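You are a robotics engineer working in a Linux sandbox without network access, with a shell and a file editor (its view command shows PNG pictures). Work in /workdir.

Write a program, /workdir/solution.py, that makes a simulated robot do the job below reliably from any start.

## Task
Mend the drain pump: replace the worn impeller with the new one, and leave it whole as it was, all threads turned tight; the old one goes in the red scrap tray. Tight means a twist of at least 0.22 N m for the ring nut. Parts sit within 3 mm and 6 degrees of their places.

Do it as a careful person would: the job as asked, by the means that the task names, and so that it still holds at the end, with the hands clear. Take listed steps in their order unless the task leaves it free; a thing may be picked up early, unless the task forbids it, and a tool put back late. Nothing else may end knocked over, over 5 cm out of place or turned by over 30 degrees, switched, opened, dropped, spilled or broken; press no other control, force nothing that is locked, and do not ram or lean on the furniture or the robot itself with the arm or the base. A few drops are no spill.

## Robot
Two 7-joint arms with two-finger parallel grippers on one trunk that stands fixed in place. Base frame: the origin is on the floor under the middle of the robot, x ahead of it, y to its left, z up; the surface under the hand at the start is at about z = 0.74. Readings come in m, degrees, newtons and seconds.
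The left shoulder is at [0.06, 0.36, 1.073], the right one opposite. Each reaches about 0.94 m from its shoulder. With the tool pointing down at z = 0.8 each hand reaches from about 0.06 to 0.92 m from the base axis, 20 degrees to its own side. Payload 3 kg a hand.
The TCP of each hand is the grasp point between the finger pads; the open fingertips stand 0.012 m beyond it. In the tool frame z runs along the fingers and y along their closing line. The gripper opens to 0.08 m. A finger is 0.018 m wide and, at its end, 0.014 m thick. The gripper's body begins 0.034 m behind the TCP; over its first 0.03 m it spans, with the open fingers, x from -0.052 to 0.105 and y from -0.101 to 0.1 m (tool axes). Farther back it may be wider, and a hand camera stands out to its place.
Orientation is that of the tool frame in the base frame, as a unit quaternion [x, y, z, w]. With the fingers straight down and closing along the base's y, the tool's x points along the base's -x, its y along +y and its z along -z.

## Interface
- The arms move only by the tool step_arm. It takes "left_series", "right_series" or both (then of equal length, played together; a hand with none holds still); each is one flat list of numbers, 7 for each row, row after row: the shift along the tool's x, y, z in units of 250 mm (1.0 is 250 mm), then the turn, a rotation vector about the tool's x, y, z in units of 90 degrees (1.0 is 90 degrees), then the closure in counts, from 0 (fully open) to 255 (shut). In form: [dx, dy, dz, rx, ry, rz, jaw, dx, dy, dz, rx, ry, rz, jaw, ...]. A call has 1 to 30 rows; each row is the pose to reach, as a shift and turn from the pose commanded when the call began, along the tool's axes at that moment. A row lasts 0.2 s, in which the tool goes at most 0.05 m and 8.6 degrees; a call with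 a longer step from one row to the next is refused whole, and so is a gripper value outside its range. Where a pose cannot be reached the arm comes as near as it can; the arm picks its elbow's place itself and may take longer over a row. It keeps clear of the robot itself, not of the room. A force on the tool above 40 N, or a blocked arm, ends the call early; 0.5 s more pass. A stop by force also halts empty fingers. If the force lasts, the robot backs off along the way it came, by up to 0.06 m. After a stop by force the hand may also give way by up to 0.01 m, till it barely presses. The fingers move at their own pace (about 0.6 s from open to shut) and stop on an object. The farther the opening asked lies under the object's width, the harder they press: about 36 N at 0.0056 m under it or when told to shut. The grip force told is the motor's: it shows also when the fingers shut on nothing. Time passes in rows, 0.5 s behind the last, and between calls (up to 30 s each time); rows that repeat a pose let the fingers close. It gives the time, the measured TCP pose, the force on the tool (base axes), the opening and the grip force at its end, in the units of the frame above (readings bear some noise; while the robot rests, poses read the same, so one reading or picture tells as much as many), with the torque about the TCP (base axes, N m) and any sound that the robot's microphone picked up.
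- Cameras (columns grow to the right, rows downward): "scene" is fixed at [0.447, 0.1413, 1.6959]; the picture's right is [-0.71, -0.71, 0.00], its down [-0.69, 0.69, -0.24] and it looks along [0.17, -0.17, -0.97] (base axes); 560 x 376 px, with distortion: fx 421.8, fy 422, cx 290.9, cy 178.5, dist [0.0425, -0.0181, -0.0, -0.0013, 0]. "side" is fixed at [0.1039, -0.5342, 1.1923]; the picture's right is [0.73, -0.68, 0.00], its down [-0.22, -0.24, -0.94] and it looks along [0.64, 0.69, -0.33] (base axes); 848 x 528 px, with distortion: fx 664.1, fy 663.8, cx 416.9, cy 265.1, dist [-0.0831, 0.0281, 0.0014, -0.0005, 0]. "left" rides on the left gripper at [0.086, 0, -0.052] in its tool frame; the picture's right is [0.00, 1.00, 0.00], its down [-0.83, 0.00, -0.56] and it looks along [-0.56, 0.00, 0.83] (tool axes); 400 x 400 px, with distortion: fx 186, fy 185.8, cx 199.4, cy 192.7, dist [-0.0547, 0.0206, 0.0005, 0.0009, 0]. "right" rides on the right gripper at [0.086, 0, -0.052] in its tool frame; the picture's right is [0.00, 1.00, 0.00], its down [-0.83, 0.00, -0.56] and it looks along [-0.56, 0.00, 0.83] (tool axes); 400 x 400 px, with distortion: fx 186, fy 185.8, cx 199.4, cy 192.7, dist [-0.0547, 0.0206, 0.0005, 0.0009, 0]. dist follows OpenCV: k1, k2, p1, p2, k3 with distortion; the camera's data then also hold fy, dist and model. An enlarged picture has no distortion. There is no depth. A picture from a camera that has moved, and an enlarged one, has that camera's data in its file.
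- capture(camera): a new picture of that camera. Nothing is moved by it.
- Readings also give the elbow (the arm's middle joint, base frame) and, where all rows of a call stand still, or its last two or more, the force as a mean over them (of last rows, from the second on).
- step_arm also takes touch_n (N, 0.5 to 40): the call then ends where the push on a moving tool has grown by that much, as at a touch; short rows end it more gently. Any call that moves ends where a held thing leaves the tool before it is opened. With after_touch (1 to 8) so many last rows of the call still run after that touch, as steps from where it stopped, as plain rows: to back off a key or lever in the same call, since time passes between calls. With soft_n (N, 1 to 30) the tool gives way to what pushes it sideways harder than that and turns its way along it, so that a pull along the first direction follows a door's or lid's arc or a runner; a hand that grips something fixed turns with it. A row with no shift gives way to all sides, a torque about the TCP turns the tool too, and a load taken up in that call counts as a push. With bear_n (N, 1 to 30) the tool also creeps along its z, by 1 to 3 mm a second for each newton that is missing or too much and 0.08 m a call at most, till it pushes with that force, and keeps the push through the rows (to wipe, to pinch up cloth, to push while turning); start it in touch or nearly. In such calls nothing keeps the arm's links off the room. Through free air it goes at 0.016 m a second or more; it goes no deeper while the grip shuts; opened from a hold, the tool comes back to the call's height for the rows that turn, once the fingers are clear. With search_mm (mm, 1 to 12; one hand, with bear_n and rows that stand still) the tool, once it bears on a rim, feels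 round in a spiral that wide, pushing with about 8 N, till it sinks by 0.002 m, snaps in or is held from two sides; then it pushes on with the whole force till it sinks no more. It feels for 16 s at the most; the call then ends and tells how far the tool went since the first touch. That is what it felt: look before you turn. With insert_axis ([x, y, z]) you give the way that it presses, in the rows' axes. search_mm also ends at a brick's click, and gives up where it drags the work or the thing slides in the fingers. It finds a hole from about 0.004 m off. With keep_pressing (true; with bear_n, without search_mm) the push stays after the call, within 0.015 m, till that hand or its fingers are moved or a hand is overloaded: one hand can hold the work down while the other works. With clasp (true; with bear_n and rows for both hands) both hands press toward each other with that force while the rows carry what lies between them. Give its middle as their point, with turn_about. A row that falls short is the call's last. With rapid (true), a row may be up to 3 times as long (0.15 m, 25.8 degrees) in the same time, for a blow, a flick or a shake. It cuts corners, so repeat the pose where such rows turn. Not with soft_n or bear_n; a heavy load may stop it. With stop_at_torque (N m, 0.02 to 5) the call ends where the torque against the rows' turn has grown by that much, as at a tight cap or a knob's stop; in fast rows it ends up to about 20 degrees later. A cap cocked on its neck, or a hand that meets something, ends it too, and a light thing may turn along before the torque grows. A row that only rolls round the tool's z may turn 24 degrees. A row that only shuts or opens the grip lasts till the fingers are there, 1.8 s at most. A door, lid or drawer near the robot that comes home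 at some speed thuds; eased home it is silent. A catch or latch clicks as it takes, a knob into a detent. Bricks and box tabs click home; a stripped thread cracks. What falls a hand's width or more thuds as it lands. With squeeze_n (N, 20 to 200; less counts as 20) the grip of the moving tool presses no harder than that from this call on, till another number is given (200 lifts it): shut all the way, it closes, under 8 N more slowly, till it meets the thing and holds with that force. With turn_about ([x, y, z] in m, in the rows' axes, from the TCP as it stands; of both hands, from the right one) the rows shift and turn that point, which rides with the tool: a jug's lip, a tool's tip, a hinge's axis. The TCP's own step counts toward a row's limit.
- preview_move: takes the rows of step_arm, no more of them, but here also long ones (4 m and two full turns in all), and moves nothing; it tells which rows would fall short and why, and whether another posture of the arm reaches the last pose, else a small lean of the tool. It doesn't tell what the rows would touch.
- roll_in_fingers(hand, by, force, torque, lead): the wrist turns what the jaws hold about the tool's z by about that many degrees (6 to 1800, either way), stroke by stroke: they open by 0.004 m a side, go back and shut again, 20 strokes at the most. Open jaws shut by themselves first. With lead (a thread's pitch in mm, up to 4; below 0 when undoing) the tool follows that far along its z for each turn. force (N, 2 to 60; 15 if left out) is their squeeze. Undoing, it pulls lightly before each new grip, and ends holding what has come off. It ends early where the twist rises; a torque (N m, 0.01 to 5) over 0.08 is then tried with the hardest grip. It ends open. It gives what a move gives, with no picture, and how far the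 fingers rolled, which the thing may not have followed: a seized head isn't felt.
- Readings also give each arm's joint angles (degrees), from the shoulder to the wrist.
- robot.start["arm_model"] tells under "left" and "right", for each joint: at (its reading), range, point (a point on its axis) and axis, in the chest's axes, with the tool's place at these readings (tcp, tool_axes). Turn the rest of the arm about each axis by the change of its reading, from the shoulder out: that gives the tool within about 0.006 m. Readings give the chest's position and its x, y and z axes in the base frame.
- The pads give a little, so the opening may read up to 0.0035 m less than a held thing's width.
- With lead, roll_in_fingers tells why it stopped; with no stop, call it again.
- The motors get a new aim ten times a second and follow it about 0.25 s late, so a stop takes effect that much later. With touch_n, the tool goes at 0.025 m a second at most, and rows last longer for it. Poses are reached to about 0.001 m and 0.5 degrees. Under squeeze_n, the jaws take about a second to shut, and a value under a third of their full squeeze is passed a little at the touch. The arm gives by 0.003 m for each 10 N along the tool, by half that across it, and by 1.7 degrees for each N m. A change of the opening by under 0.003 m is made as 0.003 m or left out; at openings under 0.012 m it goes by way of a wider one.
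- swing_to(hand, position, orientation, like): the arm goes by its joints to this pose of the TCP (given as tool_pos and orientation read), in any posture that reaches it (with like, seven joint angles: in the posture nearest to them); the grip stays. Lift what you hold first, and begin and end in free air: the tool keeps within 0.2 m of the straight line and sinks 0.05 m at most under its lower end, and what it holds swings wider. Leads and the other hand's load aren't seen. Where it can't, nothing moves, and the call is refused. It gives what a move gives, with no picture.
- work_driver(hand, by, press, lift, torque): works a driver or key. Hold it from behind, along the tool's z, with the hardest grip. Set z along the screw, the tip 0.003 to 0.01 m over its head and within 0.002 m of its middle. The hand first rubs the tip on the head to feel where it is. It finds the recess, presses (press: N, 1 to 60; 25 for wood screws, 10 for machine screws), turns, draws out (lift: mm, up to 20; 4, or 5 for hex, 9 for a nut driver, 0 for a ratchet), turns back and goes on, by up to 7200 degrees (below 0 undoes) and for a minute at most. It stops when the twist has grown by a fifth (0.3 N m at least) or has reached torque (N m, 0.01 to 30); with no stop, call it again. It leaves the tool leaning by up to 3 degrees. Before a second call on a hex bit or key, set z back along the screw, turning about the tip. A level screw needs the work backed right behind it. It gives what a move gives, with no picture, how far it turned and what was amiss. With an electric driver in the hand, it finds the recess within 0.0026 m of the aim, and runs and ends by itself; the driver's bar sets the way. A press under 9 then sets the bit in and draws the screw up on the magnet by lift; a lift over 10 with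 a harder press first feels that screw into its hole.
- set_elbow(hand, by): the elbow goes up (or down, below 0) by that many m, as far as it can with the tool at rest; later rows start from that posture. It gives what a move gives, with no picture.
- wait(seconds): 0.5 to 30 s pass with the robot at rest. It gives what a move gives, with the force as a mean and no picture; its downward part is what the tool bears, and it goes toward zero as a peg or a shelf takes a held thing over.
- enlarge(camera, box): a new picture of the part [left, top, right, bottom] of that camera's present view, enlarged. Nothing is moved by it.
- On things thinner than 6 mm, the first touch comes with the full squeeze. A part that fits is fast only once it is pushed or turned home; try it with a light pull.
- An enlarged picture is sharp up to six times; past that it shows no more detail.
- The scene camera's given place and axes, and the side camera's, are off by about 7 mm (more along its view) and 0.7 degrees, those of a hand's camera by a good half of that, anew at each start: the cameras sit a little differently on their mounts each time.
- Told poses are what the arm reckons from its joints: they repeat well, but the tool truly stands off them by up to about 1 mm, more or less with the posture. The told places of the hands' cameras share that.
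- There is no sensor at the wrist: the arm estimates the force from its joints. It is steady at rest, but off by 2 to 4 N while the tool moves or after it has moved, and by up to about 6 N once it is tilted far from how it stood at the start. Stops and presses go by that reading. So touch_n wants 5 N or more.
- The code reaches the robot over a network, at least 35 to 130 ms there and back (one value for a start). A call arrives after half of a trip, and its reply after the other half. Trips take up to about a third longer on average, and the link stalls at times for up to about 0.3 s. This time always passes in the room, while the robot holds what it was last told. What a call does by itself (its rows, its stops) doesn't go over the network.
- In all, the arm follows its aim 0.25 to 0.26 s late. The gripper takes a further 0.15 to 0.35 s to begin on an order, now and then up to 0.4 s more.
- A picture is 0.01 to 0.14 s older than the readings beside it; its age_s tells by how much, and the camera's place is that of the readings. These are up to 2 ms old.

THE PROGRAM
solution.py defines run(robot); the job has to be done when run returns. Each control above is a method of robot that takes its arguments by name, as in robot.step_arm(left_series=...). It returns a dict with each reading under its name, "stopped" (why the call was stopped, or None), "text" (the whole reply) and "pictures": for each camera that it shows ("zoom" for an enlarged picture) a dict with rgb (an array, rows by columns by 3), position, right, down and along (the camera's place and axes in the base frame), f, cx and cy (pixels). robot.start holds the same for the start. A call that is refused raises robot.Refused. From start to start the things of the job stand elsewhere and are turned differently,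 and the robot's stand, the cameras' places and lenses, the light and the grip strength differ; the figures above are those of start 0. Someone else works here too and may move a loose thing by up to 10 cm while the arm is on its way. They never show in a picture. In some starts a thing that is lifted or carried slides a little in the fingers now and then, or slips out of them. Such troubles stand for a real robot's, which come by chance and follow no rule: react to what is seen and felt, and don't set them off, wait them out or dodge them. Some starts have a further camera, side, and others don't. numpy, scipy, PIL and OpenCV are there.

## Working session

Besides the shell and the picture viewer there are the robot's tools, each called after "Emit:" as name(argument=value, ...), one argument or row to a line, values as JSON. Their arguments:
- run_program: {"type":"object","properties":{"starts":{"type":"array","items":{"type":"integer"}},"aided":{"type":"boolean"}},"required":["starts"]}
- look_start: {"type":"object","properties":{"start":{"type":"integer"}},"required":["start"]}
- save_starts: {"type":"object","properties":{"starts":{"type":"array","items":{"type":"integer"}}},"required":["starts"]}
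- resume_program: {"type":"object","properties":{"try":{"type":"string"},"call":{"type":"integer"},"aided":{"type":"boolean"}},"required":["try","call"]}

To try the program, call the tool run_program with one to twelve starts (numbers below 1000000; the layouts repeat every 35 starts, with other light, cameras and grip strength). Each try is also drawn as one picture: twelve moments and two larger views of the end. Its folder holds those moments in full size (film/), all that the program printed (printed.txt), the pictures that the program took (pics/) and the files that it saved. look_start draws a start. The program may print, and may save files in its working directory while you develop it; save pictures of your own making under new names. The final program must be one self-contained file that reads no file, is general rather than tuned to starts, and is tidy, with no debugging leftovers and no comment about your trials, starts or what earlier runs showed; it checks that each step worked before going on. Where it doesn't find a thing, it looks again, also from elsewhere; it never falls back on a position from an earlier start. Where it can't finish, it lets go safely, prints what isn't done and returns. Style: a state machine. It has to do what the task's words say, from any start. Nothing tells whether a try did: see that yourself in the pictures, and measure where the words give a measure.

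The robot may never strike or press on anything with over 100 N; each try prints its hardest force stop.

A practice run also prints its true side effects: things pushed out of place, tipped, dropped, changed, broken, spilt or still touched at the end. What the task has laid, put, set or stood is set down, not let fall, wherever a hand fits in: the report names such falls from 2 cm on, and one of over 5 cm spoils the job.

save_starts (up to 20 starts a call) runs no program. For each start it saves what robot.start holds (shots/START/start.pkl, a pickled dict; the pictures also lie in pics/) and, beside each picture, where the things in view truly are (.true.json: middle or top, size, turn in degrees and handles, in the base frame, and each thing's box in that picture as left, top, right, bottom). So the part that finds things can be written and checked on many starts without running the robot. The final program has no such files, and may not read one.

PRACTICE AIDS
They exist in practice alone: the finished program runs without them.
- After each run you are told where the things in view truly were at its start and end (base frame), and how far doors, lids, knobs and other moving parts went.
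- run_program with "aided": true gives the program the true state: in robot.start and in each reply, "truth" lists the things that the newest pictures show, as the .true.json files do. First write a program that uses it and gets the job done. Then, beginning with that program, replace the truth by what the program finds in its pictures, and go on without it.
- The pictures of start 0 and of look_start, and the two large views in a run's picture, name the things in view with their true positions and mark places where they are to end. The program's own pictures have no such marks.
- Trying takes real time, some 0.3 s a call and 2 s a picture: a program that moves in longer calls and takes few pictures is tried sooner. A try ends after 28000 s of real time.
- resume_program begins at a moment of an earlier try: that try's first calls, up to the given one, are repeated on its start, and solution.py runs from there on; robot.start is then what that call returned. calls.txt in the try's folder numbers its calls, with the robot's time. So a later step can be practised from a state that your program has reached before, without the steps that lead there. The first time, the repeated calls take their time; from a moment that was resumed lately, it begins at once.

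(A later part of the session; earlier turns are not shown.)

```bash
cd /workdir && cat src/10_head.py src/20_geom.py src/30_shape.py src/35_parts.py
```

```text
"""Mend the drain pump: swap the worn impeller for the new one and close the pump tight.

The overhead camera finds the board and what lies on it.  A hand camera, calibrated on the
pump, places each part by fitting its edges: on the board, in the fingers and on the pump.
A state machine takes the pump apart, builds it up again and checks every step.

Lengths are in metres and angles in degrees; only the tables of shapes are in millimetres.
"""
import itertools
from collections import Counter, deque, namedtuple
from functools import cached_property, lru_cache

import cv2
import numpy as np
from scipy import ndimage
from scipy.spatial.distance import cdist
from scipy.spatial.transform import Rotation

MM = 0.001
UP = np.array([0.0, 0.0, 1.0])


class Trouble(Exception):
    """A step did not work; the text tells what was seen or felt."""


# ---------------------------------------------------------------- geometry

def turn(vector):
    """Rotation matrix of a rotation vector."""
    return cv2.Rodrigues(np.radians(np.asarray(vector, float)))[0]


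def turn_vector(matrix):
    return Rotation.from_matrix(matrix).as_rotvec(degrees=True)


def unit(vectors):
    return vectors / (np.linalg.norm(vectors, axis=-1, keepdims=True) + 1e-12)


def heading(degrees):
    return np.array([np.cos(np.radians(degrees)), np.sin(np.radians(degrees)), 0.0])


def bearing(vector):
    return np.degrees(np.arctan2(vector[1], vector[0]))


def wrap(angle, period=360.0):
    return (angle + period / 2) % period - period / 2


def at_height(point, z):
    return np.array([point[0], point[1], z])


def flat_distance(a, b):
    return float(np.hypot(a[0] - b[0], a[1] - b[1]))


def grid(centre, half, cell):
    """The points of a level square round centre, by x and then by y."""
    steps = np.arange(-half, half + cell / 2, cell)
    return centre + np.stack(np.meshgrid(steps, steps, [0.0], indexing="ij"), -1)[:, :, 0]


class Pose:
    """A rigid placement: origin p and axes R."""

    def __init__(self, p, R=None):
        self.p = np.array(p, float)
        self.R = np.eye(3) if R is None else np.array(R, float)

    def __matmul__(self, other):
        return Pose(self.p + self.R @ other.p, self.R @ other.R)

    def inverse(self):
        return Pose(-self.R.T @ self.p, self.R.T)

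    def to_world(self, points):
        return np.asarray(points) @ self.R.T + self.p

    def to_local(self, points):
        return (np.asarray(points) - self.p) @ self.R

    def shifted(self, shift):
        return Pose(self.p + shift, self.R)

    def raised(self, height):
        return self.shifted(height * UP)

    def turned(self, vector, pivot):
        rotation = turn(vector)
        return Pose(pivot + rotation @ (self.p - pivot), rotation @ self.R)

    def gap(self, other):
        """Distance and angle to another pose."""
        return np.linalg.norm(other.p - self.p), np.linalg.norm(turn_vector(self.R.T @ other.R))

    @property
    def tilt(self):
        return np.degrees(np.arccos(np.clip(self.R[2, 2], -1, 1)))

    @property
    def yaw(self):
        return bearing(self.R[:, 0])


def upright(point, yaw=0.0):
    return Pose(point, turn([0, 0, yaw]))


# ---------------------------------------------------------------- shapes

class Shape:
    """A turned part: its section (radius, height), its sharp rings and outer walls, and any boxes on it."""

    CELL = 0.2 * MM

    def __init__(self, section, rings, walls, boxes=()):
        section = np.array(section, float) * MM
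        self.rings = np.array(rings, float) * MM
        self.walls = np.array(walls, float) * MM
        self.boxes = np.array(boxes, float).reshape(-1, 2, 3) * MM
        self.radius, self.bottom, self.top = section[:, 0].max(), section[:, 1].min(), section[:, 1].max()
        self.middle = (self.bottom + self.top) / 2 * UP
        self.size = np.hypot(self.radius, (self.top - self.bottom) / 2)
        self.hull = np.array([radius * heading(angle) + z * UP for radius, z in cv2.convexHull(
            section.astype(np.float32))[:, 0] for angle in range(0, 360, 15)])
        self.core = np.array([radius * heading(angle) + z * UP for radius, z in 0.8 * section + 0.2 * section.mean(0)
                              for angle in range(0, 360, 20)])
        cells = np.round((section - [0, self.bottom]) / self.CELL).astype(np.int32) + [0, 2]
        cells[section[:, 0] == 0, 0] = -5
        filled = np.zeros((cells[:, 1].max() + 3, cells[:, 0].max() + 3), np.uint8)
        self.filled = cv2.erode(cv2.fillPoly(filled, [cells], 1), np.ones((5, 5), np.uint8)) > 0

    def contains(self, points):
        column = (np.hypot(points[..., 0], points[..., 1]) / self.CELL + 0.5).astype(int)
        row = ((points[..., 2] - self.bottom) / self.CELL + 2.5).astype(int)
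        inside = self.filled[row.clip(0, self.filled.shape[0] - 1), column.clip(0, self.filled.shape[1] - 1)]
        for low, high in self.boxes:
            inside = inside | ((points > low + 0.3 * MM) & (points < high - 0.3 * MM)).all(-1)
        return inside

    def edges(self, eye, spacing):
        """Points and tangents of the edges that an eye may see, all in the part's own axes."""
        points, tangents, lines = [], [], []
        for radius, z in self.rings:
            angle = np.linspace(0, 2 * np.pi, max(8, int(2 * np.pi * radius / spacing)), endpoint=False)
            cos, sin = np.cos(angle), np.sin(angle)
            points.append(np.stack([radius * cos, radius * sin, np.full_like(cos, z)], 1))
            tangents.append(np.stack([-sin, cos, 0 * cos], 1))
        for radius, low, high in self.walls:
            graze = radius / max(np.hypot(eye[0], eye[1]), 1e-6)
            for side in (-1, 1) if graze < 1 else ():
                out = radius * heading(bearing(eye) + side * np.degrees(np.arccos(graze)))
                lines.append((out + low * UP, out + high * UP))
        for box in self.boxes:
            corners = np.array(list(itertools.product(*box.T)))
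            lines += [(corners[i], corners[i | bit]) for bit in (1, 2, 4) for i in range(8) if not i & bit]
        for a, b in lines:
            count = int(np.linalg.norm(b - a) / spacing)
            if count > 2:
                points.append(a + (b - a) * ((np.arange(count) + 0.5) / count)[:, None])
                tangents.append(np.tile(unit(b - a), (count, 1)))
        return np.concatenate(points), np.concatenate(tangents)

    def resting(self, axes, point):
        """The pose with these axes in which the shape lies on the level of a point, its middle over it."""
        lowest = (self.hull @ axes[2]).min()
        return Pose(at_height(point - axes @ self.middle, point[2] - lowest), axes)


class Stack:
    """Shapes on a common axis, each at its height, seen as one."""

    middle, size = 5 * MM * UP, 42 * MM

    def __init__(self, layers):
        self.layers = layers

    def contains(self, points):
        return np.any([shape.contains(points - z * UP) for shape, z in self.layers], 0)

    def edges(self, eye, spacing):
        found = [(*shape.edges(eye - z * UP, spacing), z) for shape, z in self.layers]
        return np.concatenate([points + z * UP for points, _, z in found]), np.concatenate([f[1] for f in found])


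class Fingers:
    """The two fingers at a given opening, in the tool's axes, as something that hides edges."""

    def __init__(self, width):
        self.half = width / 2

    def contains(self, points):
        out = np.abs(points[..., 1]) - self.half
        bulge = np.clip(-points[..., 2] - 0.007, 0, 0.016)
        return (np.abs(points[..., 0]) < 0.011) & (points[..., 2] < 0.013) & (out > -0.0005) & (out < 0.016 + bulge)


# ---------------------------------------------------------------- the parts

TABLE_Z = 0.74
BOARD_THICKNESS, BOARD_SIZE = 0.014, np.array([0.26, 0.6])
TRAY_FLOOR, TRAY_RIM, TRAY_SIZE = 0.004, 0.03, np.array([0.1, 0.12])
PUMP_HEIGHT = 0.066                 # the housing's rim over the board; heights on the pump count from that rim
PITCH, THREAD = 2.5 * MM, 7.5 * MM  # the ring nut's rise in one turn, and from tight to free
# The cleats, the motor and the outlet: middle along the outlet, half width, half length, top.
PUMP_BLOCKS = ((0, 0.037, 0.057, -0.057), (-0.0105, 0.024, 0.0355, -0.027), (0.032, 0.011, 0.032, -0.01))

HOUSING = Shape(
    section=[(0, -25), (29, -25), (29, -12), (28.4, -11.2), (25.5, -11.2), (25.5, -1), (24.5, 0), (22, 0),
             (22, -21), (0, -21)],
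    rings=[(29, -24.4), (28.4, -11.2), (24.5, 0), (22, 0)],
    walls=[(29, -24, -12)])
RING = Shape(
    section=[(26.4, 0), (29.2, 0), (29.2, 14.2), (28.6, 15), (17.8, 15), (17.8, 11.8), (26.4, 11.8)],
    rings=[(29.2, 0), (26.4, 0), (28.6, 15.1), (26.4, 15.1), (17.8, 14.9), (17.8, 11.8)],
    walls=[(29.2, 1, 14)])
SPOUTED_LID = Shape(
    section=[(11, 0), (21.5, 0), (21.5, 6), (25, 6), (25, 10), (14, 10), (14, 33), (15, 33.2), (14, 39.2),
             (13, 40.1), (11, 40.1)],
    rings=[(21.5, 0), (25, 6), (25, 10), (14, 10), (15, 33.2), (14, 39.2), (13, 40.1), (11, 40.1)],
    walls=[(14, 10, 33)])
IMPELLER = Shape(
    section=[(0, 0), (19, 0), (19, 2), (6, 2), (6, 15), (7, 15), (7, 30.7), (5.7, 32), (0, 32)],
    rings=[(19, 0), (19, 2), (7, 15), (7, 30.7), (5.7, 32)],
    walls=[(7, 15, 30.7)],
    boxes=[((-6.2, -6.2, 2), (6.2, 6.2, 15)), ((6.2, -1, 2), (18, 1, 12)), ((-18, -1, 2), (-6.2, 1, 12)),
           ((-1, 6.2, 2), (1, 18, 12)), ((-1, -18, 2), (1, -6.2, 12))])


class TrayWall:
    """The tray's wall, in the axes of its rim, as something that hides edges."""

    @staticmethod
    def contains(points):
        return (np.abs((np.abs(points[..., :2]) - TRAY_SIZE / 2).max(-1)) < 0.003) & (points[..., 2] < 0)


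# Colours, as tests of the shade, warmth and redness relative to the board's wood.

def is_wood(shade, warmth, redness):
    return (warmth > -0.2) & (redness < 0.17)


def is_red(shade, warmth, redness):
    return redness > 0.2


def is_blue(shade, warmth, redness):
    return warmth < -0.75


def is_black(shade, warmth, redness):
    return (shade < -0.65) & (-0.75 < warmth) & (warmth < -0.12)


def is_brown(shade, warmth, redness):
    return (shade < -0.2) & (redness > 0.1)


def is_white(shade, warmth, redness):
    """In the shade, white takes on the warmth of the wood round it."""
    return (shade > -1.3) & (-0.6 < warmth) & (warmth < -0.12 - 0.16 * np.minimum(shade, 0)) & (redness < 0)


# seat: height of its foot on the pump; hold: height over its foot at which the pads take it;
# depth: how far beyond the TCP they do so; width: the grip's reading on it;
# opening: of the jaws on the way to it; lying: its tilts at rest other than upright.
Part = namedtuple("Part", "name shape seat hold depth width opening lying colour")
NUT = Part("ring nut", RING, -0.0078, 0.008, 0.008, 0.058, 0.08, (90, 180), is_blue)
COVER = Part("cover", SPOUTED_LID, -0.006, 0.028, 0.0, 0.0273, 0.055, (111,), is_black)
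WORN = Part("worn impeller", IMPELLER, -0.02, 0.027, 0.007, 0.013, 0.036, (113,), is_brown)
NEW = WORN._replace(name="new impeller", colour=is_white)
```

```bash
cd /workdir && cat src/40_see.py src/50_arm.py
```

```text
# ---------------------------------------------------------------- pictures and edge fitting

class View:
    """A picture with its camera; mount is the camera's true place relative to its told one."""

    RAY = np.geomspace(0.6 * MM, 0.09, 52)

    def __init__(self, picture, mount=None):
        self.rgb = picture["rgb"]
        axes = np.stack([picture["right"], picture["down"], picture["along"]], 1)
        self.told = Pose(picture["position"], Rotation.from_matrix(axes).as_matrix())
        self.camera = self.told @ mount if mount else self.told
        self.f, self.centre = picture["f"], np.array([picture["cx"], picture["cy"]])
        self.dist = np.array(picture.get("dist", np.zeros(5)), float)
        self.blockers = []

    def project(self, points, camera=None):
        local = (camera or self.camera).to_local(points)
        xy = local[..., :2] / np.maximum(local[..., 2:], 0.005)
        r2 = np.minimum((xy ** 2).sum(-1, keepdims=True), 4.0)
        return self.centre + self.f * xy * (1 + self.dist[0] * r2 + self.dist[1] * r2 ** 2)

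    def on_level(self, pixel, z):
        """Where the ray through a pixel meets the height z."""
        ray = self.camera.R @ np.append((np.asarray(pixel) - self.centre) / self.f, 1)
        return self.camera.p + ray * (z - self.camera.p[2]) / ray[2]

    def scale(self, point):
        """Pixels to the metre at a point."""
        return self.f / max(self.camera.to_local(point)[2], 0.02)

    def shows(self, pixels, margin=3):
        return ((pixels >= margin) & (pixels < np.array(self.rgb.shape[1::-1]) - margin)).all(-1)

    def sees(self, points, bodies=()):
        """Which points are in the picture and hidden neither by the blockers nor by these bodies."""
        rays = points[:, None] + unit(self.camera.p - points)[:, None] * self.RAY[:, None]
        seen = self.shows(self.project(points))
        for body, place in [*bodies, *self.blockers]:
            seen[seen] = ~body.contains(place.to_local(rays[seen])).any(1)
        return seen

    def sample(self, image, pixels):
        pixels = np.asarray(pixels, np.float32)
        return cv2.remap(image, pixels[..., 0], pixels[..., 1], cv2.INTER_LINEAR, borderMode=cv2.BORDER_REPLICATE)

    @cached_property
    def tones(self):
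        """Shade, warmth and redness: the logarithms of brightness, of red over blue and of red over green."""
        red, green, blue = cv2.split(np.log(cv2.GaussianBlur(self.rgb.astype(np.float32), (0, 0), 1.0) + 8))
        return cv2.merge([(red + green + blue) / 3, red - blue, red - green])

    @cached_property
    def gradient(self):
        """Slopes of the tones, to the right and downward."""
        return [cv2.Sobel(self.tones, cv2.CV_32F, dx, 1 - dx, scale=1 / 8) for dx in (1, 0)]

    def strength(self, right, down, normal):
        """From 0 to 1, how much slopes look like an edge with this normal; and the slope across that edge."""
        across = np.linalg.norm(right * normal[..., :1] + down * normal[..., 1:], axis=-1)
        along = np.linalg.norm(down * normal[..., :1] - right * normal[..., 1:], axis=-1)
        straight = np.clip(1 - 3 * (along / (across + 1e-6)) ** 2, 0, 1)
        return straight * across ** 2 / (across ** 2 + 0.025 ** 2), across


EDGE_ERROR = 0.07 * MM  # what is left of the errors of one picture's edges, all taken together

Edges = namedtuple("Edges", "points pixels normals")
Fit = namedtuple("Fit", "pose match mount")


def visible_edges(view, shape, pose, spacing=1.0 * MM):
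    """The shape's edges that are in the picture and hidden neither by itself nor by the view's blockers."""
    points, tangents = shape.edges(pose.to_local(view.camera.p), spacing)
    world = pose.to_world(points)
    pixels, seen = view.project(world), view.sees(world, [(shape, pose)])
    direction = unit(view.project(world + 0.1 * MM * tangents @ pose.R.T) - pixels)
    return Edges(points[seen], pixels[seen], direction[seen][:, ::-1] * [1, -1])


def edge_peaks(view, edges, reach):
    """Along each edge point's normal: the offsets in pixels, and the strengths, of the picture's edges."""
    steps = np.arange(-reach - 1, reach + 2.0)
    tangents = edges.normals[:, ::-1] * [-1, 1]
    line = edges.pixels[:, None] + steps[:, None] * edges.normals[:, None]
    right, down = (np.mean([view.sample(g, line + k * tangents[:, None]) for k in (-2, 0, 2)], 0) for g in view.gradient)
    strength, slope = view.strength(right, down, edges.normals[:, None])
    before, here, after = slope[:, :-2], slope[:, 1:-1], slope[:, 2:]
    peak = (here > before) & (here >= after)
    offset = steps[1:-1] + peak * 0.5 * (before - after) / np.minimum(before - 2 * here + after, -1e-9)
    return offset, strength[:, 1:-1] * peak


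def match_of(view, shape, pose):
    """From 0 to 1, how well the picture bears out the shape's edges; those that coincide in it count once."""
    edges = visible_edges(view, shape, pose)
    if len(edges.points) < 20:
        return 0.0
    offset, strength = edge_peaks(view, edges, 4)
    slack = max(1.0, 0.35 * MM * view.scale(pose.p))
    crowding = np.exp(-0.5 * (cdist(edges.pixels, edges.pixels) / (2 * slack)) ** 2).sum(1)
    return float(np.average((strength * np.exp(-0.5 * (offset / slack) ** 2)).max(1), weights=1 / crowding))


def edge_maps(view, blur):
    """For twelve directions of the normal, how near each pixel is to an edge of that direction."""
    right, down = view.gradient
    pixels = np.stack(np.meshgrid(*(np.arange(n, dtype=np.float32) for n in view.rgb.shape[1::-1])), -1)
    maps = []
    for k in range(12):
        normal = heading(15 * k)[:2].astype(np.float32)
        strength, slope = view.strength(right, down, normal)
        peak = (slope > view.sample(slope, pixels - normal)) & (slope >= view.sample(slope, pixels + normal))
        spread = cv2.GaussianBlur((strength * peak).astype(np.float32), (0, 0), blur)
        maps.append(np.minimum(spread * blur * 2.5, 1))
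    return maps


def search(view, shape, guesses, reach, axes=None):
    """Slide each guessed pose along the x and y of axes, as far as reach, to its best place; the likeliest first.

    The picture's edges are laid on a pile of planes, so that on each of them a slide is a plain shift.
    """
    frame = Pose(np.mean([guess.p for guess in guesses], 0), axes)
    scale, eye = view.scale(frame.p), frame.to_local(view.camera.p)
    blur = max(1.2, 0.7 * MM * scale)
    maps, cell, pitch = edge_maps(view, blur), 0.9 * blur / scale, 5 * MM
    span = int(reach / cell) + 1
    half = span + int((np.abs(frame.to_local([guess.p for guess in guesses])[:, :2]).max() + 2.5 * shape.size) / cell)

    @lru_cache(maxsize=None)
    def plane(number):
        pixels = view.project(frame.to_world(grid(number * pitch * UP, half * cell, cell)))
        return [view.sample(each, pixels) * view.shows(pixels) for each in maps]

    found = []
    for guess in guesses:
        edges = visible_edges(view, shape, guess, 2 * MM)
        _, apart = np.unique(edges.pixels // (2 * blur) @ [1, 1000], return_index=True)
        if len(apart) < 12:
            continue
        rays, normals = frame.to_local(guess.to_world(edges.points[apart])) - eye, edges.normals[apart]
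        numbers = np.round((eye[2] + rays[:, 2]) / pitch).astype(int)
        hits = eye + rays * ((numbers * pitch - eye[2]) / rays[:, 2])[:, None]
        corners = np.clip(np.round(hits[:, :2] / cell).astype(int) + half - span, 0, 2 * (half - span))
        sectors = np.round(np.degrees(np.arctan2(normals[:, 1], normals[:, 0])) / 15).astype(int) % 12
        votes = np.zeros((2 * span + 1,) * 2, np.float32)
        for (x, y), number, sector in zip(corners, numbers, sectors):
            votes += plane(number)[sector][x:x + 2 * span + 1, y:y + 2 * span + 1]
        slide = cell * (np.array(np.unravel_index(votes.argmax(), votes.shape)) - span)
        found.append((votes.max() / (len(apart) + 15), guess.shifted(frame.R[:, :2] @ slide)))
    return [pose for _, pose in sorted(found, key=lambda each: -each[0])]


def refine(views, shape, pose, freedom, frame=None, mount=None, mount_freedom=(0,) * 6, start=1.5 * MM):
    """Pull the shape's edges onto those of the pictures.

    freedom tells how far the part may shift along and turn about the axes of frame (0: not at all);
    mount_freedom does so for the camera on its mount.
    """
    frame = frame or Pose(pose.p)
    spread = np.array([*freedom, *mount_freedom], float)
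    free = np.flatnonzero(spread)

    def placed(x):
        full = np.zeros(12)
        full[free] = x * spread[free]
        part = frame @ Pose(full[:3], turn(full[3:6])) @ frame.inverse() @ pose
        return part, mount and mount @ Pose(full[6:9], turn(full[9:]))

    def offsets(x, sets):
        part, moved = placed(x)
        return np.concatenate([
            ((view.project(part.to_world(e.points), moved and view.told @ moved) - e.pixels) * e.normals).sum(1)
            for view, e in sets])

    x = np.zeros(len(free))
    for window in np.geomspace(start, 0.3 * MM, 4):
        part, moved = placed(x)
        for view in views if moved else ():
            view.camera = view.told @ moved
        sets = [(view, visible_edges(view, shape, part)) for view in views]
        sets = [(view, edges) for view, edges in sets if len(edges.points) >= 20]
        if not sets:
            return Fit(pose, 0.0, mount)
        scale = np.mean([view.scale(part.p) for view, _ in sets])
        width = max(1.0, window * scale)
        where, strength = map(np.concatenate, zip(*(edge_peaks(view, e, int(3 * width)) for view, e in sets)))
        jacobian = np.stack([offsets(x + 1e-3 * step, sets) / 1e-3 for step in np.eye(len(x))], 1)
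        change = np.zeros(len(x))
        for _ in range(8):
            pull = strength * np.exp(-0.5 * ((where - (jacobian @ change)[:, None]) / width) ** 2)
            total = pull.sum(1)
            aim = (pull * where).sum(1) / (total + 1e-9)
            weights = total / (total + 0.3)
            weighted = jacobian.T * weights * len(sets) / (weights.sum() + 1e-9) / (EDGE_ERROR * scale) ** 2
            change = np.linalg.solve(weighted @ jacobian + np.eye(len(x)), weighted @ aim - x)
        x = x + change
    part, moved = placed(x)
    for view in views if moved else ():
        view.camera = view.told @ moved
    return Fit(part, float(np.mean([match_of(view, shape, part) for view in views])), moved)


def fits(view, shape, guesses, reach, freedom, axes=None, count=3, start=1.5 * MM):
    """Search about the guesses and refine the likeliest placements, leaving out those that are much alike."""
    chosen = []
    for pose in search(view, shape, guesses, reach, axes):
        if len(chosen) < count and not any(np.linalg.norm(pose.p - other.p) < 2 * start and
                                           np.linalg.norm(pose.R[:, 2] - other.R[:, 2]) < 100 * start for other in chosen):
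            chosen.append(pose)
    return [refine([view], shape, pose, freedom, Pose(pose.to_world(shape.middle), axes), start=start) for pose in chosen]


def best_fit(view, shape, guesses, *terms):
    return max(fits(view, shape, guesses, *terms), key=lambda fit: fit.match, default=Fit(guesses[0], 0.0, None))


def rough_fit(view, shape, guess, reach):
    """A shape's place in the view of a camera that may sit nearer or farther than it is told to."""
    ray = unit(guess.p - view.camera.p)
    guesses = [guess.shifted(farther * ray) for farther in np.linspace(-0.02, 0.02, 9)]
    return best_fit(view, shape, guesses, reach, (3 * MM,) * 3 + (0,) * 3)


def calibrate(views, shape, guess):
    """From views all round a shape: its pose, and the true place of the hand camera on its mount."""
    places = [rough_fit(view, shape, guess, 0.025).pose.p for view in views]
    equations = [np.hstack([np.eye(3), -view.told.R]) for view in views] + [[[0, 0, 0.5, 0, 0, 0]]]
    targets = np.concatenate(places + [[0.5 * guess.p[2]]])
    first = np.linalg.lstsq(np.concatenate(equations), targets, rcond=None)[0]
    return refine(views, shape, Pose(first[:3], guess.R), (3 * MM, 3 * MM, 1 * MM, 0, 0, 0),
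                  mount=Pose(first[3:]), mount_freedom=(3 * MM,) * 3 + (0.4,) * 3)


def level_map(view, centre, half, cell):
    """The points of a square grid on the level of centre, their tones, and which of them the view sees."""
    points = grid(centre, half, cell)
    pixels = view.project(points)
    seen = view.sees(points.reshape(-1, 3)).reshape(points.shape[:2]) if view.blockers else view.shows(pixels)
    return points, view.sample(view.tones, pixels), seen


def find_rectangle(marked, seen, size, centre, cell):
    """The rectangle of a size that best covers the marked cells of a grid about centre, and how well (up to 1)."""
    votes = np.where(marked, 1, -1).astype(np.float32) * seen
    middle = (len(votes) - 1) / 2
    window = (int(size[1] / cell) | 1, int(size[0] / cell) | 1)
    best = (-np.inf, None)
    for yaw in np.arange(-90, 90, 1.5):
        turned = cv2.warpAffine(votes, cv2.getRotationMatrix2D((middle, middle), -yaw, 1), votes.shape)
        cover = cv2.GaussianBlur(cv2.blur(turned, window, borderType=cv2.BORDER_CONSTANT), (0, 0), 1.5)
        if cover.max() > best[0]:
            offset = (np.array(np.unravel_index(cover.argmax(), cover.shape)) - middle) * cell
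            best = (cover.max(), upright(centre, yaw) @ Pose([*offset, 0]))
    return best[1], best[0]


# ---------------------------------------------------------------- the arms

DOWN = np.diag([-1.0, 1.0, -1.0])
FULL_OPENING = 0.08


def tool_axes(yaw, lean=0.0):
    """Fingers down, the hand camera on the side away from yaw; lean raises the camera's side."""
    return turn([0, 0, yaw]) @ turn([0, lean, 0]) @ DOWN


def tilt_and_yaw(axes):
    """Split the tool's axes into a level rotation vector and a turn about the vertical."""
    tilt = unit(np.array([axes[1, 2], -axes[0, 2], 0])) * np.degrees(np.arccos(np.clip(-axes[2, 2], -1, 1)))
    return tilt, bearing(-turn(-tilt) @ axes[:, 0])


@lru_cache(maxsize=None)
def hand_points(opening):
    """Points that fill the fingers, the gripper's body, its camera and the wrist, in the tool's axes."""
    half = opening / 2 / MM
    boxes = [((-21, -102, -110), (21, 102, -34)), ((-53, -18, -82), (-28, 18, -38)), ((70, -14, -78), (106, 14, -36)),
             ((21, -8, -105), (70, 8, -70)), ((-42, -42, -200), (42, 42, -118))]
    for side in (-1, 1):
        boxes += [((-9.5, side * half, -10), (9.5, side * (half + 14), 12)),
                  ((-9.5, side * half, -34), (9.5, side * (half + 26), -20))]
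    grids = [itertools.product(*(np.linspace(a, b, 2 + int(abs(b - a) / step)) for a, b, step in zip(*box, (13, 13, 30))))
             for box in boxes]
    return np.array([point for grid in grids for point in grid]) * MM


class Arm:
    """One arm: its readings, its reach, its moves and what it holds."""

    STRETCH = 0.713  # from the shoulder to the wrist's pivot, at most
    TWIST = 144      # the wrist's roll to either side of its middle, at most

    def __init__(self, robot, side):
        self.robot, self.side = robot, side
        sign = 1 if side == "left" else -1
        self.shoulder = np.array(robot.start["chest position"]) + [0.06, 0.36 * sign, 0]
        self.home = Pose(self.shoulder + [0.32, 0.09 * sign, -0.02], DOWN)
        self.lookout = Pose(self.shoulder + [0.42, -0.3 * sign, 0.02], tool_axes(0, 10))
        self.mid_twist = -46 * sign
        self.opening = FULL_OPENING
        self.part = self.grasp = None  # the held part, and its pose in the tool's axes
        self.mount = None
        self.missed = []               # poses of which it fell short
        self.note(robot.start)
        self.lens = robot.start["pictures"][side]
        self.camera_place = self.pose.inverse() @ View(self.lens).told

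    def note(self, reply):
        self.pose = Pose(reply[self.side + "_tool_pos"], Rotation.from_quat(reply[self.side + "_orientation"]).as_matrix())
        self.width = reply[self.side + "_grip_width"]
        self.torque = np.array(reply[self.side + "_ft_torque"])

    def holds(self):
        return bool(self.part) and self.width > 0.6 * self.part.width

    def azimuth(self, point):
        return bearing(point - self.shoulder)

    def twist(self, pose):
        """The hand's yaw from the arm's own direction, counted on as far as the wrist rolls."""
        return self.mid_twist + wrap(tilt_and_yaw(pose.R)[1] - self.azimuth(pose.p) - self.mid_twist)

    def stretch(self, pose):
        wrist = pose.p - 0.207 * pose.R[:, 2] - self.shoulder
        along = wrist @ pose.R[:, 2]
        return np.hypot(along, np.sqrt(wrist @ wrist - along ** 2) - 0.088)

    def reaches(self, pose):
        return (self.stretch(pose) < self.STRETCH and abs(self.twist(pose) - self.mid_twist) < self.TWIST
                and not any(np.less(pose.gap(other), (0.06, 20)).all() for other in self.missed))

    def path(self, start, goal, step=0.04):
        """Poses in a straight line, turning the way that the wrist allows."""
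        tilts = [tilt_and_yaw(pose.R)[0] for pose in (start, goal)]
        yaws = [self.azimuth(pose.p) + self.twist(pose) for pose in (start, goal)]
        angle = np.hypot(yaws[1] - yaws[0], np.linalg.norm(tilts[1] - tilts[0]))
        count = int(max(np.linalg.norm(goal.p - start.p) / step, angle / 8)) + 1
        return [Pose(point, turn(tilt) @ tool_axes(yaw)) for point, tilt, yaw in zip(
            *(np.linspace(*ends, count + 1)[1:] for ends in ((start.p, goal.p), tilts, yaws)))]

    def play(self, poses, may_stop=False, **options):
        """Run through the poses and tell whether that was stopped early."""
        jaw = 255 * (1 - self.opening / FULL_OPENING)
        for first in range(0, len(poses), 30):
            rows = [self.pose.inverse() @ pose for pose in poses[first:first + 30]]
            series = [float(value) for row in rows for value in (*row.p / 0.25, *turn_vector(row.R) / 90, jaw)]
            reply = self.robot.step_arm(**{self.side + "_series": series}, **options)
            self.note(reply)
            if self.part and not self.holds():
                raise Trouble(f"the {self.part.name} has left the fingers")
            if reply["stopped"] and not may_stop:
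                raise Trouble(f"the {self.side} arm {reply['stopped']}")
            if reply["stopped"]:
                return True
        return False

    def move(self, *goals):
        """Go through free air by way of the goals, and come to rest closely on the last."""
        self.play([pose for start, goal in zip((self.pose, *goals), goals) for pose in self.path(start, goal)])
        distance, angle = self.pose.gap(goals[-1])
        if distance > 0.008 or angle > 4:
            self.missed += [goals[-1]] if goals[-1].tilt < 160 else []
            raise Trouble(f"the {self.side} arm fell short by {distance / MM:.0f} mm and {angle:.0f} degrees")
        if distance > 0.3 * MM or angle > 0.4:
            self.play([goals[-1]])

    def go_home(self):
        """Go up and to the side, out of the overhead camera's view; by the joints if no straight way does it."""
        try:
            self.move(Pose(at_height(self.pose.p, max(self.pose.p[2], 0.96)), self.pose.R), self.home)
        except Trouble:
            self.note(self.robot.swing_to(hand=self.side, position=self.home.p.tolist(), orientation=[0.0, 1.0, 0.0, 0.0],
                                          like=list(self.robot.start[self.side + "_joint angles"])))

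    def feel_to(self, goal, force, step):
        """Go toward the goal and tell how much is left.  A touch well short of it counts once it is felt again."""
        left = np.inf
        while self.play(self.path(self.pose, goal, step), may_stop=True, touch_n=force):
            left, before = self.pose.gap(goal)[0], left
            if left < 3 * MM or before - left < 2.5 * MM:
                break
        return self.pose.gap(goal)[0]

    def rise(self, height):
        self.play(self.path(self.pose, self.pose.raised(height), 0.01))

    def grip(self, part, pose, squeeze=200):
        self.opening = 0.0
        self.play([self.pose] * 2, squeeze_n=squeeze)
        if abs(self.width - part.width) > 3 * MM:
            raise Trouble(f"the grip on the {part.name} reads {self.width / MM:.1f} mm")
        self.part, self.grasp = part, self.pose.inverse() @ pose
        self.grasp.p[1] -= self.grasp.to_world(part.hold * UP)[1]

    def open(self, opening=FULL_OPENING):
        self.part = self.grasp = None
        if opening != self.opening:
            self.opening = opening
            self.play([self.pose])

    def outline(self):
        """Points of the hand and of what it holds, in the tool's axes."""
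        points = hand_points(self.part.width if self.part else self.opening)
        return np.concatenate([points, self.grasp.to_world(self.part.shape.hull)]) if self.part else points
```

```bash
cd /workdir && cat src/55_bench.py src/60_eyes.py
```

```text
# ---------------------------------------------------------------- the bench, and grips that fit on it

PUMP, TRAY, BOARD, ASKEW = "on the pump", "in the tray", "on the board", "askew"
HOVER = 0.05    # height from which a hand looks at a part before it takes it
MARGIN = 0.006  # room that a hand needs beside things; over them a quarter of it will do
LEANS = (0, -4, 4, -8, 8, -12, 12, -15, 15, -18, 18, -21, 21, -24, 27, 34, 42, 50)
OFF_CENTRE = np.array([(0, 0, 0), (0, 0, -2), (4, 0, 0), (-4, 0, 0), (4, 0, -2), (-4, 0, -2)]) * MM
RIGHTING = (0, -15, 15, -30, 30, -40, 40)  # tilts from which a part that is let go comes to stand

Move = namedtuple("Move", "cost arm tool pose")


class Bench:
    """What is known of where things are."""

    def __init__(self, board, pump, tray):
        self.board, self.pump, self.tray = board, pump, tray
        self.places = {part: pump.raised(part.seat) for part in (WORN, COVER, NUT)}
        self.sites = dict.fromkeys(self.places, PUMP)
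        self.blocked = []

    def shift(self, offset):
        self.board, self.pump, self.tray = (pose.shifted(offset) for pose in (self.board, self.pump, self.tray))
        self.places = {part: pose.shifted(offset) for part, pose in self.places.items()}

    def record(self, part, pose, site=None):
        """Note a part's pose; without a site, the part is loose and its pose tells the site."""
        middle, lowest = pose.to_world(part.shape.middle), pose.to_world(part.shape.hull)[:, 2].min()
        if not site and (lowest > self.level(middle) + 0.005 or min(abs(pose.tilt - t) for t in (0, *part.lying)) > 6):
            site = ASKEW
        self.places[part], self.sites[part] = pose, site or (TRAY if self.in_tray(middle) else BOARD)

    def forget(self, part):
        self.places.pop(part, None)
        self.sites.pop(part, None)

    def stack(self, without=None):
        """The outside of the pump as it stands."""
        return Stack([(HOUSING, 0)] + [(part.shape, self.places[part].p[2] - self.pump.p[2]) for part in (COVER, NUT)
                                       if part != without and self.sites.get(part) == PUMP])

    @staticmethod
    def beyond(points, pose, half_x, half_y, rounding=0.0):
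        """Level distance of points from a rectangle with rounded corners; below 0 inside it."""
        over = np.abs(pose.to_local(points)[..., :2]) - [half_x, half_y]
        return np.linalg.norm(np.maximum(over, 0), axis=-1) + np.minimum(over.max(-1), 0) - rounding

    def in_tray(self, points):
        return self.beyond(points, self.tray, *TRAY_SIZE / 2) < 0

    def on_board(self, points):
        return self.beyond(points, self.board, *BOARD_SIZE / 2) < 0

    def level(self, point):
        """The height of the tray's floor, the board or the table under a point."""
        return self.board.p[2] + TRAY_FLOOR * self.in_tray(point) - BOARD_THICKNESS * (not self.on_board(point))

    def fixtures(self, points):
        """For the pump's body and the tray's wall: the points' level distances from it, and its top."""
        for middle, half_x, half_y, top in PUMP_BLOCKS:
            yield self.beyond(points, self.pump @ Pose((0, middle, 0)), half_x, half_y), self.pump.p[2] + top
        yield self.beyond(points, self.pump, 0, 0, HOUSING.radius), self.pump.p[2]
        yield np.abs(self.beyond(points, self.tray, *TRAY_SIZE / 2)) - 0.003, self.board.p[2] + TRAY_RIM

    def standing(self, points, without):
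        """The same for the fixtures and for all parts but one."""
        yield from self.fixtures(points)
        for part, pose in self.places.items():
            covered = part.shape is IMPELLER and self.sites[part] == self.sites.get(COVER) == PUMP
            if part != without and not covered:
                hull, middle = pose.to_world(part.shape.hull), pose.to_world(part.shape.middle)
                radius = np.linalg.norm((hull - middle)[:, :2], axis=1).max()
                yield self.beyond(points, Pose(middle), 0, 0, radius), hull[:, 2].max()

    def top_near(self, point, distance, without):
        """The height of the tallest thing within a level distance of a point."""
        return max([self.level(point)] + [top for beside, top in self.standing(point, without) if beside < distance])

    def admits(self, part, pose):
        """Whether a part can be in a pose: round the pump's axis, or else inside nothing and over the ground."""
        core, middle = pose.to_world(part.shape.core), pose.to_world(part.shape.middle)
        if flat_distance(middle, self.pump.p) < 0.015:
            return middle[2] > self.pump.p[2] + part.seat + part.shape.middle[2] - 0.005
        inside = np.any([(beside < -0.002) & (core[:, 2] < top - 0.002) for beside, top in self.standing(core, part)], 0)
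        return inside.mean() < 0.12 and core[:, 2].min() > self.level(middle) - 0.006

    def clearance(self, points, without=None):
        """How far the points keep from everything, and from the room behind the board."""
        height = points[:, 2] + 0.75 * MARGIN
        blocks = [*self.standing(points, without),
                  (self.beyond(points, self.board, *BOARD_SIZE / 2), self.board.p[2]),
                  (-1.0, self.board.p[2] - BOARD_THICKNESS)]
        local = self.board.to_local(points)
        behind = (BOARD_SIZE[0] / 2 + 0.025 - local[:, 0]) * 0.87 + local[:, 2] * 0.5
        return min(behind.min(), *(np.maximum(beside, height - top).min() for beside, top in blocks))

    def spots(self, part, site, near, next_arm):
        """Points on which a part may be set down, each with a cost."""
        if site == TRAY:
            offsets = itertools.product((-0.018, 0, 0.018), (-0.028, 0, 0.028))
            return [(20 * np.hypot(x, y), at_height(self.tray.to_world((x, y, 0)), self.level(self.tray.p)))
                    for x, y in offsets]
        grid = itertools.product(np.arange(-0.09, 0.06, 0.015), np.arange(-0.24, 0.25, 0.02), [0])
        points = self.board.to_world(list(grid))
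        room = np.min([beside for beside, _ in self.standing(points, part)]
                      + [self.beyond(points, self.tray, *TRAY_SIZE / 2)]
                      + [self.beyond(points, Pose(spot), 0, 0, 0.02) for spot in self.blocked], 0) - part.shape.radius
        costs = 10 * np.linalg.norm((points - near)[:, :2], axis=1) + 40 * np.maximum(0.04 - room, 0)
        costs += 60 * np.maximum(np.linalg.norm((points - next_arm.shoulder)[:, :2], axis=1) - 0.75, 0)
        ranked = []
        for k in np.argsort(costs):
            if room[k] > 0.018 and len(ranked) < 12 and all(flat_distance(points[k], p) > 0.028 for _, p in ranked):
                ranked.append((costs[k], points[k]))
        return ranked


class Planner:
    """Chooses an arm, a grip and a place with which a part can be both taken and set down."""

    def __init__(self, bench, arms, main):
        self.bench, self.arms, self.main = bench, arms, main

    def cheapest(self, arm, part, options, margin):
        """Of (cost, tool, part's pose), the best that the arm reaches and in which the hand touches nothing."""
        best, present = None, arm.twist(arm.pose)
        for cost, tool, pose in sorted(options, key=lambda option: option[0]):
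            if best and cost > best.cost:
                break
            if not (arm.reaches(tool) and arm.reaches(tool.raised(HOVER))):
                continue
            twist = arm.twist(tool)
            cost += 0.004 * abs(twist - present) + 0.002 * abs(twist) + 40 * max(arm.stretch(tool) - 0.7, 0)
            if not best or cost < best.cost:
                room = self.bench.clearance(tool.to_world(hand_points(part.opening)), part)
                cost += 400 * max(0.012 - room, 0)
                if room > margin and (not best or cost < best.cost):
                    best = Move(cost, arm, tool, pose)
        return best

    def pick(self, arm, part, lean, off_centre):
        """The best way for an arm to take a part across its axis, with the tool leaning so far."""
        pose, options = self.bench.places[part], []
        for yaw in range(0, 360, 4):
            axes = tool_axes(yaw, lean)
            skew = abs(axes[:, 1] @ pose.R[:, 2])
            if skew < 0.07:
                point = pose.to_world(part.hold * UP) + axes @ (off_centre - part.depth * UP)
                options.append((20 * skew, Pose(point, axes), pose))
        return self.cheapest(arm, part, options, 0.8 * MARGIN)

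    def put(self, arm, part, grasp, site, near):
        """The best way for an arm to set down a part that it holds so."""
        if site == PUMP:
            seat = self.bench.pump.raised(THREAD + part.seat if part == NUT else part.seat)
            poses = [(0, seat @ upright((0, 0, 0), yaw)) for yaw in range(0, 360, 90 if part.shape is IMPELLER else 5)]
        else:
            poses = self.rests(part, grasp, site, near)
        hand = grasp.inverse()
        options = [(cost, pose @ hand, pose) for cost, pose in poses]
        options = [(cost + 0.08 * (180 - tool.tilt), tool, pose) for cost, tool, pose in options
                   if site != PUMP or tool.tilt > 168]
        return self.cheapest(arm, part, options, (0.45 if site == PUMP else 0.7) * MARGIN)

    def rests(self, part, grasp, site, near):
        """Poses, with costs, in which a held part may be let go: to stand, or to lie handier for the next grip."""
        goal = self.bench.tray.p if part == WORN else self.bench.pump.p
        next_arm = min(self.arms, key=lambda arm: flat_distance(arm.shoulder, goal)) if part == WORN else self.main
        spots = self.bench.spots(part, site, near, next_arm)
        across = unit(grasp.R[1] * [1, 1, 0])
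        for tilt in (*RIGHTING, *(side * (lying + 6) for lying in part.lying for side in (-1, 1))):
            tilted = turn(tilt * across)
            if (tilted @ grasp.R[2])[2] > -0.45:
                continue
            for yaw in range(0, 360, 15):
                rest = part.shape.resting(turn([0, 0, yaw]) @ tilted, np.zeros(3))
                away = abs(wrap(bearing(-rest.R[:, 2]) - next_arm.azimuth(near)))
                penalty = 0.05 * abs(tilt) if tilt in RIGHTING else 0.12 * abs(tilt) + 0.02 * away
                yield from ((cost + penalty, rest.shifted(spot)) for cost, spot in spots)

    def plan(self, part, site):
        """The pick from which the part gets to the site with the least effort, or None."""
        grips = [(0.08 * abs(lean) + 300 * np.linalg.norm(off_centre) + 2 * (arm is not self.main), arm, lean, off_centre)
                 for arm in self.arms for lean in LEANS for off_centre in OFF_CENTRE]
        best, least, enough = None, np.inf, np.inf
        for cost, arm, lean, off_centre in sorted(grips, key=lambda grip: grip[0]):
            pick = cost < enough and self.pick(arm, part, lean, off_centre)
            if not pick or cost + pick.cost > enough:
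                continue
            put = self.put(arm, part, pick.tool.inverse() @ pick.pose, site, pick.pose.p)
            if put and cost + pick.cost + put.cost < least and (site != PUMP or put.tool.tilt > 171):
                best, least = pick, cost + pick.cost + put.cost
                enough = cost + pick.cost + max(put.cost - 2, 0)
        return best


# ---------------------------------------------------------------- looking

WORK_CENTRE = np.array([0.68, 0, TABLE_Z + BOARD_THICKNESS])  # the middle of what both arms reach
SEEN, CLEAR = 0.35, 0.46  # the matches at which a part counts as seen, and as seen beyond doubt
ON_LEVEL = (3 * MM, 3 * MM, 0.5 * MM, 0, 0, 6)
LYING = (3 * MM, 3 * MM, 0.7 * MM, 3, 3, 6)
ANYHOW = (4 * MM, 4 * MM, 4 * MM, 8, 8, 8)


def attitudes(part, tilts, step):
    """The part's axes at these tilts, leaning every way in steps of so many degrees."""
    found = []
    for tilt in tilts:
        ways = max(1, int(360 * np.sin(np.radians(tilt)) / step))
        spins = range(0, 90, 10 if ways == 1 else 45) if part.shape is IMPELLER else [0]
        found += [turn([0, 0, yaw]) @ turn([0, tilt, 0]) @ turn([0, 0, spin])
                  for yaw in np.arange(ways) * 360 / ways for spin in spins]
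    return found


class Eyes:
    """Takes pictures and finds things in them."""

    def __init__(self, robot):
        self.robot = robot
        self.scene_mount = None
        self.first = None  # the overhead view before the work began
        self.wood = {}     # the board's tones in each camera

    def whole(self, arm=None):
        """The whole picture of an arm's camera, or of the overhead one."""
        camera = arm.side if arm else "scene"
        return self.view(self.robot.capture(camera=camera)["pictures"][camera], arm)

    def zoom(self, point, half, arm=None):
        """An enlarged picture of the room round a point."""
        camera = arm.side if arm else "scene"
        wide = self.view(self.robot.start["pictures"][camera], arm)
        if arm:
            wide.camera = arm.pose @ arm.camera_place @ (arm.mount or Pose((0, 0, 0)))
        size = np.array(wide.rgb.shape[1::-1])
        span = size * min(2 * half * wide.scale(point) / size[1], 1)
        corner = np.clip(wide.project(point) - span / 2, 0, size - span)
        box = [int(value) for value in (*corner, *(corner + span))]
        return self.view(self.robot.enlarge(camera=camera, box=box)["pictures"]["zoom"], arm)

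    def view(self, picture, arm):
        view = View(picture, arm.mount if arm else self.scene_mount)
        if arm:
            view.blockers = [(Fingers(arm.width), arm.pose)]
            view.blockers += [(arm.part.shape, arm.pose @ arm.grasp)] if arm.part else []
        return view

    def learn_wood(self, samples, arm):
        """Take the warmest of many tones from round the board for its wood, to which all colours are compared."""
        tones = np.concatenate([sample.reshape(-1, 3) for sample in samples])
        self.wood[arm] = np.median(tones[tones[:, 1] > np.percentile(tones[:, 1], 86) - 0.15], 0)

    def looks_like(self, test, tones, arm):
        return test(*np.moveaxis(tones - self.wood[arm], -1, 0))

    # The bench

    def work_view(self, arm):
        """A whole view of the work, from which its camera learns the board's wood."""
        view = self.whole(arm)
        _, tones, seen = level_map(view, WORK_CENTRE, 0.3, 0.005)
        self.learn_wood([tones[seen]], arm)
        return view

    def bench(self, arm):
        """The board, the closed pump and the tray, as an arm's camera or else the overhead one shows them."""
        self.scene_mount = None
        self.first = self.work_view(None)
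        view = self.work_view(arm) if arm else self.first
        board = self.board(view, arm)
        bench = Bench(board, board.raised(PUMP_HEIGHT), self.tray(view, arm, board))
        view, pump = self.search_pump(arm, bench)
        view.blockers.append((bench.stack(), pump))
        sides = [level_map(view, pump.to_world((0, y, -0.02)), 0.005, MM)[1:] for y in (0.042, -0.042)]
        outlet, coil = (np.where(self.looks_like(is_blue, tones, arm), 1, -1)[seen].sum() for tones, seen in sides)
        return Bench(board, pump @ upright((0, 0, 0), 180 * (outlet > coil)), bench.tray)

    def search_pump(self, arm, bench):
        """A view of the room round the pump, and the pump's rough pose in it."""
        view = self.zoom(bench.pump.p, 0.085, arm)
        fit = rough_fit(view, bench.stack(), bench.pump, 0.05)
        if fit.match < 0.25:
            raise Trouble("the pump is not to be seen on the board")
        return view, Pose(view.on_level(view.project(fit.pose.p), bench.pump.p[2]), bench.pump.R)

    def align_overhead(self, offset):
        """Make the overhead camera agree with the hand camera, which sees things at this offset."""
        self.scene_mount = Pose(self.first.told.R.T @ offset)
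        self.first.camera = self.first.told @ self.scene_mount

    def board(self, view, arm):
        _, tones, seen = level_map(view, WORK_CENTRE, 0.55, 0.005)
        pose, share = find_rectangle(self.looks_like(is_wood, tones, arm), seen, BOARD_SIZE, WORK_CENTRE, 0.005)
        if share < 0.3:
            raise Trouble("the board is not to be seen")
        return pose

    def tray(self, view, arm, board):
        centre = board.raised(TRAY_RIM - 0.005).p
        points, tones, seen = level_map(view, centre, 0.42, 0.003)
        near = Bench.beyond(points, board, *BOARD_SIZE / 2) < 0.06
        pose, share = find_rectangle(self.looks_like(is_red, tones, arm) & near, seen, TRAY_SIZE, centre, 0.003)
        if share < 0.45:
            raise Trouble("the tray is not to be seen")
        return pose.raised(0.005)

    # Loose parts

    def seeds(self, view, part, bench, arm=None):
        """Points at which a whole view has a patch of the part's colour, or has changed; the likeliest first."""
        cell = 0.0025
        points, tones, seen = level_map(view, bench.board.raised(0.012).p, 0.45, cell)
        like = self.looks_like(part.colour, tones, arm)
        fixed = np.min([beside for beside, _ in bench.fixtures(points)], 0) < 0.003
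        votes = like * np.where(bench.on_board(points) & ~fixed & ~bench.in_tray(points), 1.0, 0.2)
        if not arm:
            change = tones - self.first.sample(self.first.tones, self.first.project(points))
            changed = np.abs(change - np.median(change[seen], 0)).max(-1) > 0.15
            votes += changed & (like | ~self.looks_like(is_wood, tones, arm))
        for other, pose in bench.places.items():
            if other != part:
                seen &= bench.beyond(points, Pose(pose.to_world(other.shape.middle)), 0, 0) > other.shape.size + 0.005
        inner, outer = (ndimage.gaussian_filter(votes * seen, k * part.shape.radius / cell) for k in (0.6, 1.5))
        blob = inner - outer
        peaks = (blob == ndimage.maximum_filter(blob, 21)) & (blob > 0.06)
        peaks &= (bench.beyond(points, bench.board, *BOARD_SIZE / 2) < 0.15) & (bench.board.to_local(points)[..., 0] < 0.16)
        return list(points[peaks][np.argsort(-blob[peaks])])

    def closeup(self, arm, part, bench, point):
        view = self.zoom(point, part.shape.size + 0.025, arm)
        view.blockers += [(bench.stack(without=part), bench.pump), (TrayWall, bench.tray)]
        return view

    def locate(self, arm, views, part, bench, point, hints=()):
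        """The pose of a loose part near a point, or None.  It takes two views to find one that lies askew."""
        shape, ground = part.shape, at_height(point, bench.level(point))

        def resting(tilts):
            return [shape.resting(axes, ground) for axes in attitudes(part, tilts, 12)]

        def anyhow(view):
            heights = np.arange(ground[2] + 0.012, bench.top_near(point, shape.size + 0.02, part) + 0.035, 0.014)
            middles = [view.on_level(view.project(point), z) for z in heights]
            return [Pose(middle - axes @ shape.middle, axes) for middle in middles
                    for axes in attitudes(part, range(0, 181, 15), 18)]

        def rounds():
            for view in views if hints else ():
                yield fits(view, shape, hints, 0.01, ANYHOW), ANYHOW
            for view in views:
                yield [fit for tilt in (0, *part.lying) if tilt % 180 == 0
                       for fit in fits(view, shape, resting([tilt]), 0.025, ON_LEVEL, count=2)], ON_LEVEL
                yield fits(view, shape, resting(part.lying[:1]), 0.025, LYING), LYING
            for view in views if len(views) > 1 else ():
                yield fits(view, shape, anyhow(view), 0.025, ANYHOW, count=12, start=3 * MM), ANYHOW

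        pose, to_beat = None, SEEN
        for found, freedom in rounds():
            if len(views) > 1:
                found = [refine(views, shape, fit.pose, freedom) for fit in found if fit.match > 0.25]
            found = [fit for fit in found if fit.match > to_beat and bench.admits(part, fit.pose)
                     and self.colour_share(arm, views, part, fit.pose) > 0.2]
            if found:
                pose, match, _ = max(found, key=lambda fit: fit.match)
                if match > CLEAR:
                    break
                to_beat = match + 0.04
        return pose

    def colour_share(self, arm, views, part, pose):
        points = pose.to_world(part.shape.core)
        tones = np.concatenate([view.sample(view.tones, view.project(points)[None])[0][view.sees(points)] for view in views])
        return self.looks_like(part.colour, tones, arm).sum() / (len(tones) + 1)

    # Parts in the fingers and on the pump

    def held(self, arm):
        """The held part's pose in the tool's axes, wherever it has slid."""
        shape, guess = arm.part.shape, arm.pose @ arm.grasp
        view = self.zoom(guess.to_world(shape.middle), shape.size + 0.012, arm)
        view.blockers = view.blockers[:1]
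        fit = refine([view], shape, guess, (0.5 * MM, 0.5 * MM, 0.3 * MM, 1, 0.25, 5), arm.pose)
        slid = [guess.turned(pitch * arm.pose.R[:, 1], arm.pose.p).raised(-slide)
                for pitch in range(-24, 25, 6) for slide in np.arange(-0.003, 0.013, 0.003)]
        other = best_fit(view, shape, slid, 0.006, (2 * MM, 0.5 * MM, 2 * MM, 1, 3, 5), arm.pose.R)
        fit = other if other.match > fit.match + 0.05 else fit
        if fit.match < 0.2:
            raise Trouble(f"the {arm.part.name} is not to be made out in the fingers")
        return arm.pose.inverse() @ fit.pose

    def pump_view(self, arm, bench):
        return self.zoom(bench.pump.to_world(Stack.middle), Stack.size + 0.006, arm)

    def pump(self, arm, bench, part=None):
        """Update the pump's place from the hand camera; with a part, give that part's fit on the pump."""
        view = self.pump_view(arm, bench)
        stack, blockers = bench.stack(without=part), view.blockers
        view.blockers = blockers + ([(part.shape, bench.places[part])] if part else [])
        fit = refine([view], stack, bench.pump, (1.5 * MM, 1.5 * MM, 0, 0, 0, 0))
        if fit.match < 0.25:
            raise Trouble("the pump is not where it was")
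        bench.pump = fit.pose
        if not part:
            return None
        view.blockers = blockers + [(stack, bench.pump)]
        guesses = [Pose(bench.pump.raised(part.seat + rise).p, bench.places[part].R) for rise in np.arange(0, 0.015, 0.002)]
        freedom = (0.15 * MM, 0.15 * MM, 2 * MM, 0.7, 0.7, 4)
        fits = [refine([view], part.shape, guess, freedom, start=1 * MM) for guess in guesses]
        return max(fits, key=lambda fit: fit.match)

    def pump_lifted(self, arm, bench, height):
        """Whether the pump has come up so high with the held nut."""
        view, stack = self.pump_view(arm, bench), bench.stack(without=NUT)
        low, high = (refine([view], stack, bench.pump.raised(z), (2 * MM, 2 * MM, 0, 2, 2, 0), start=3 * MM)
                     for z in (0, height))
        return high.match > low.match
```

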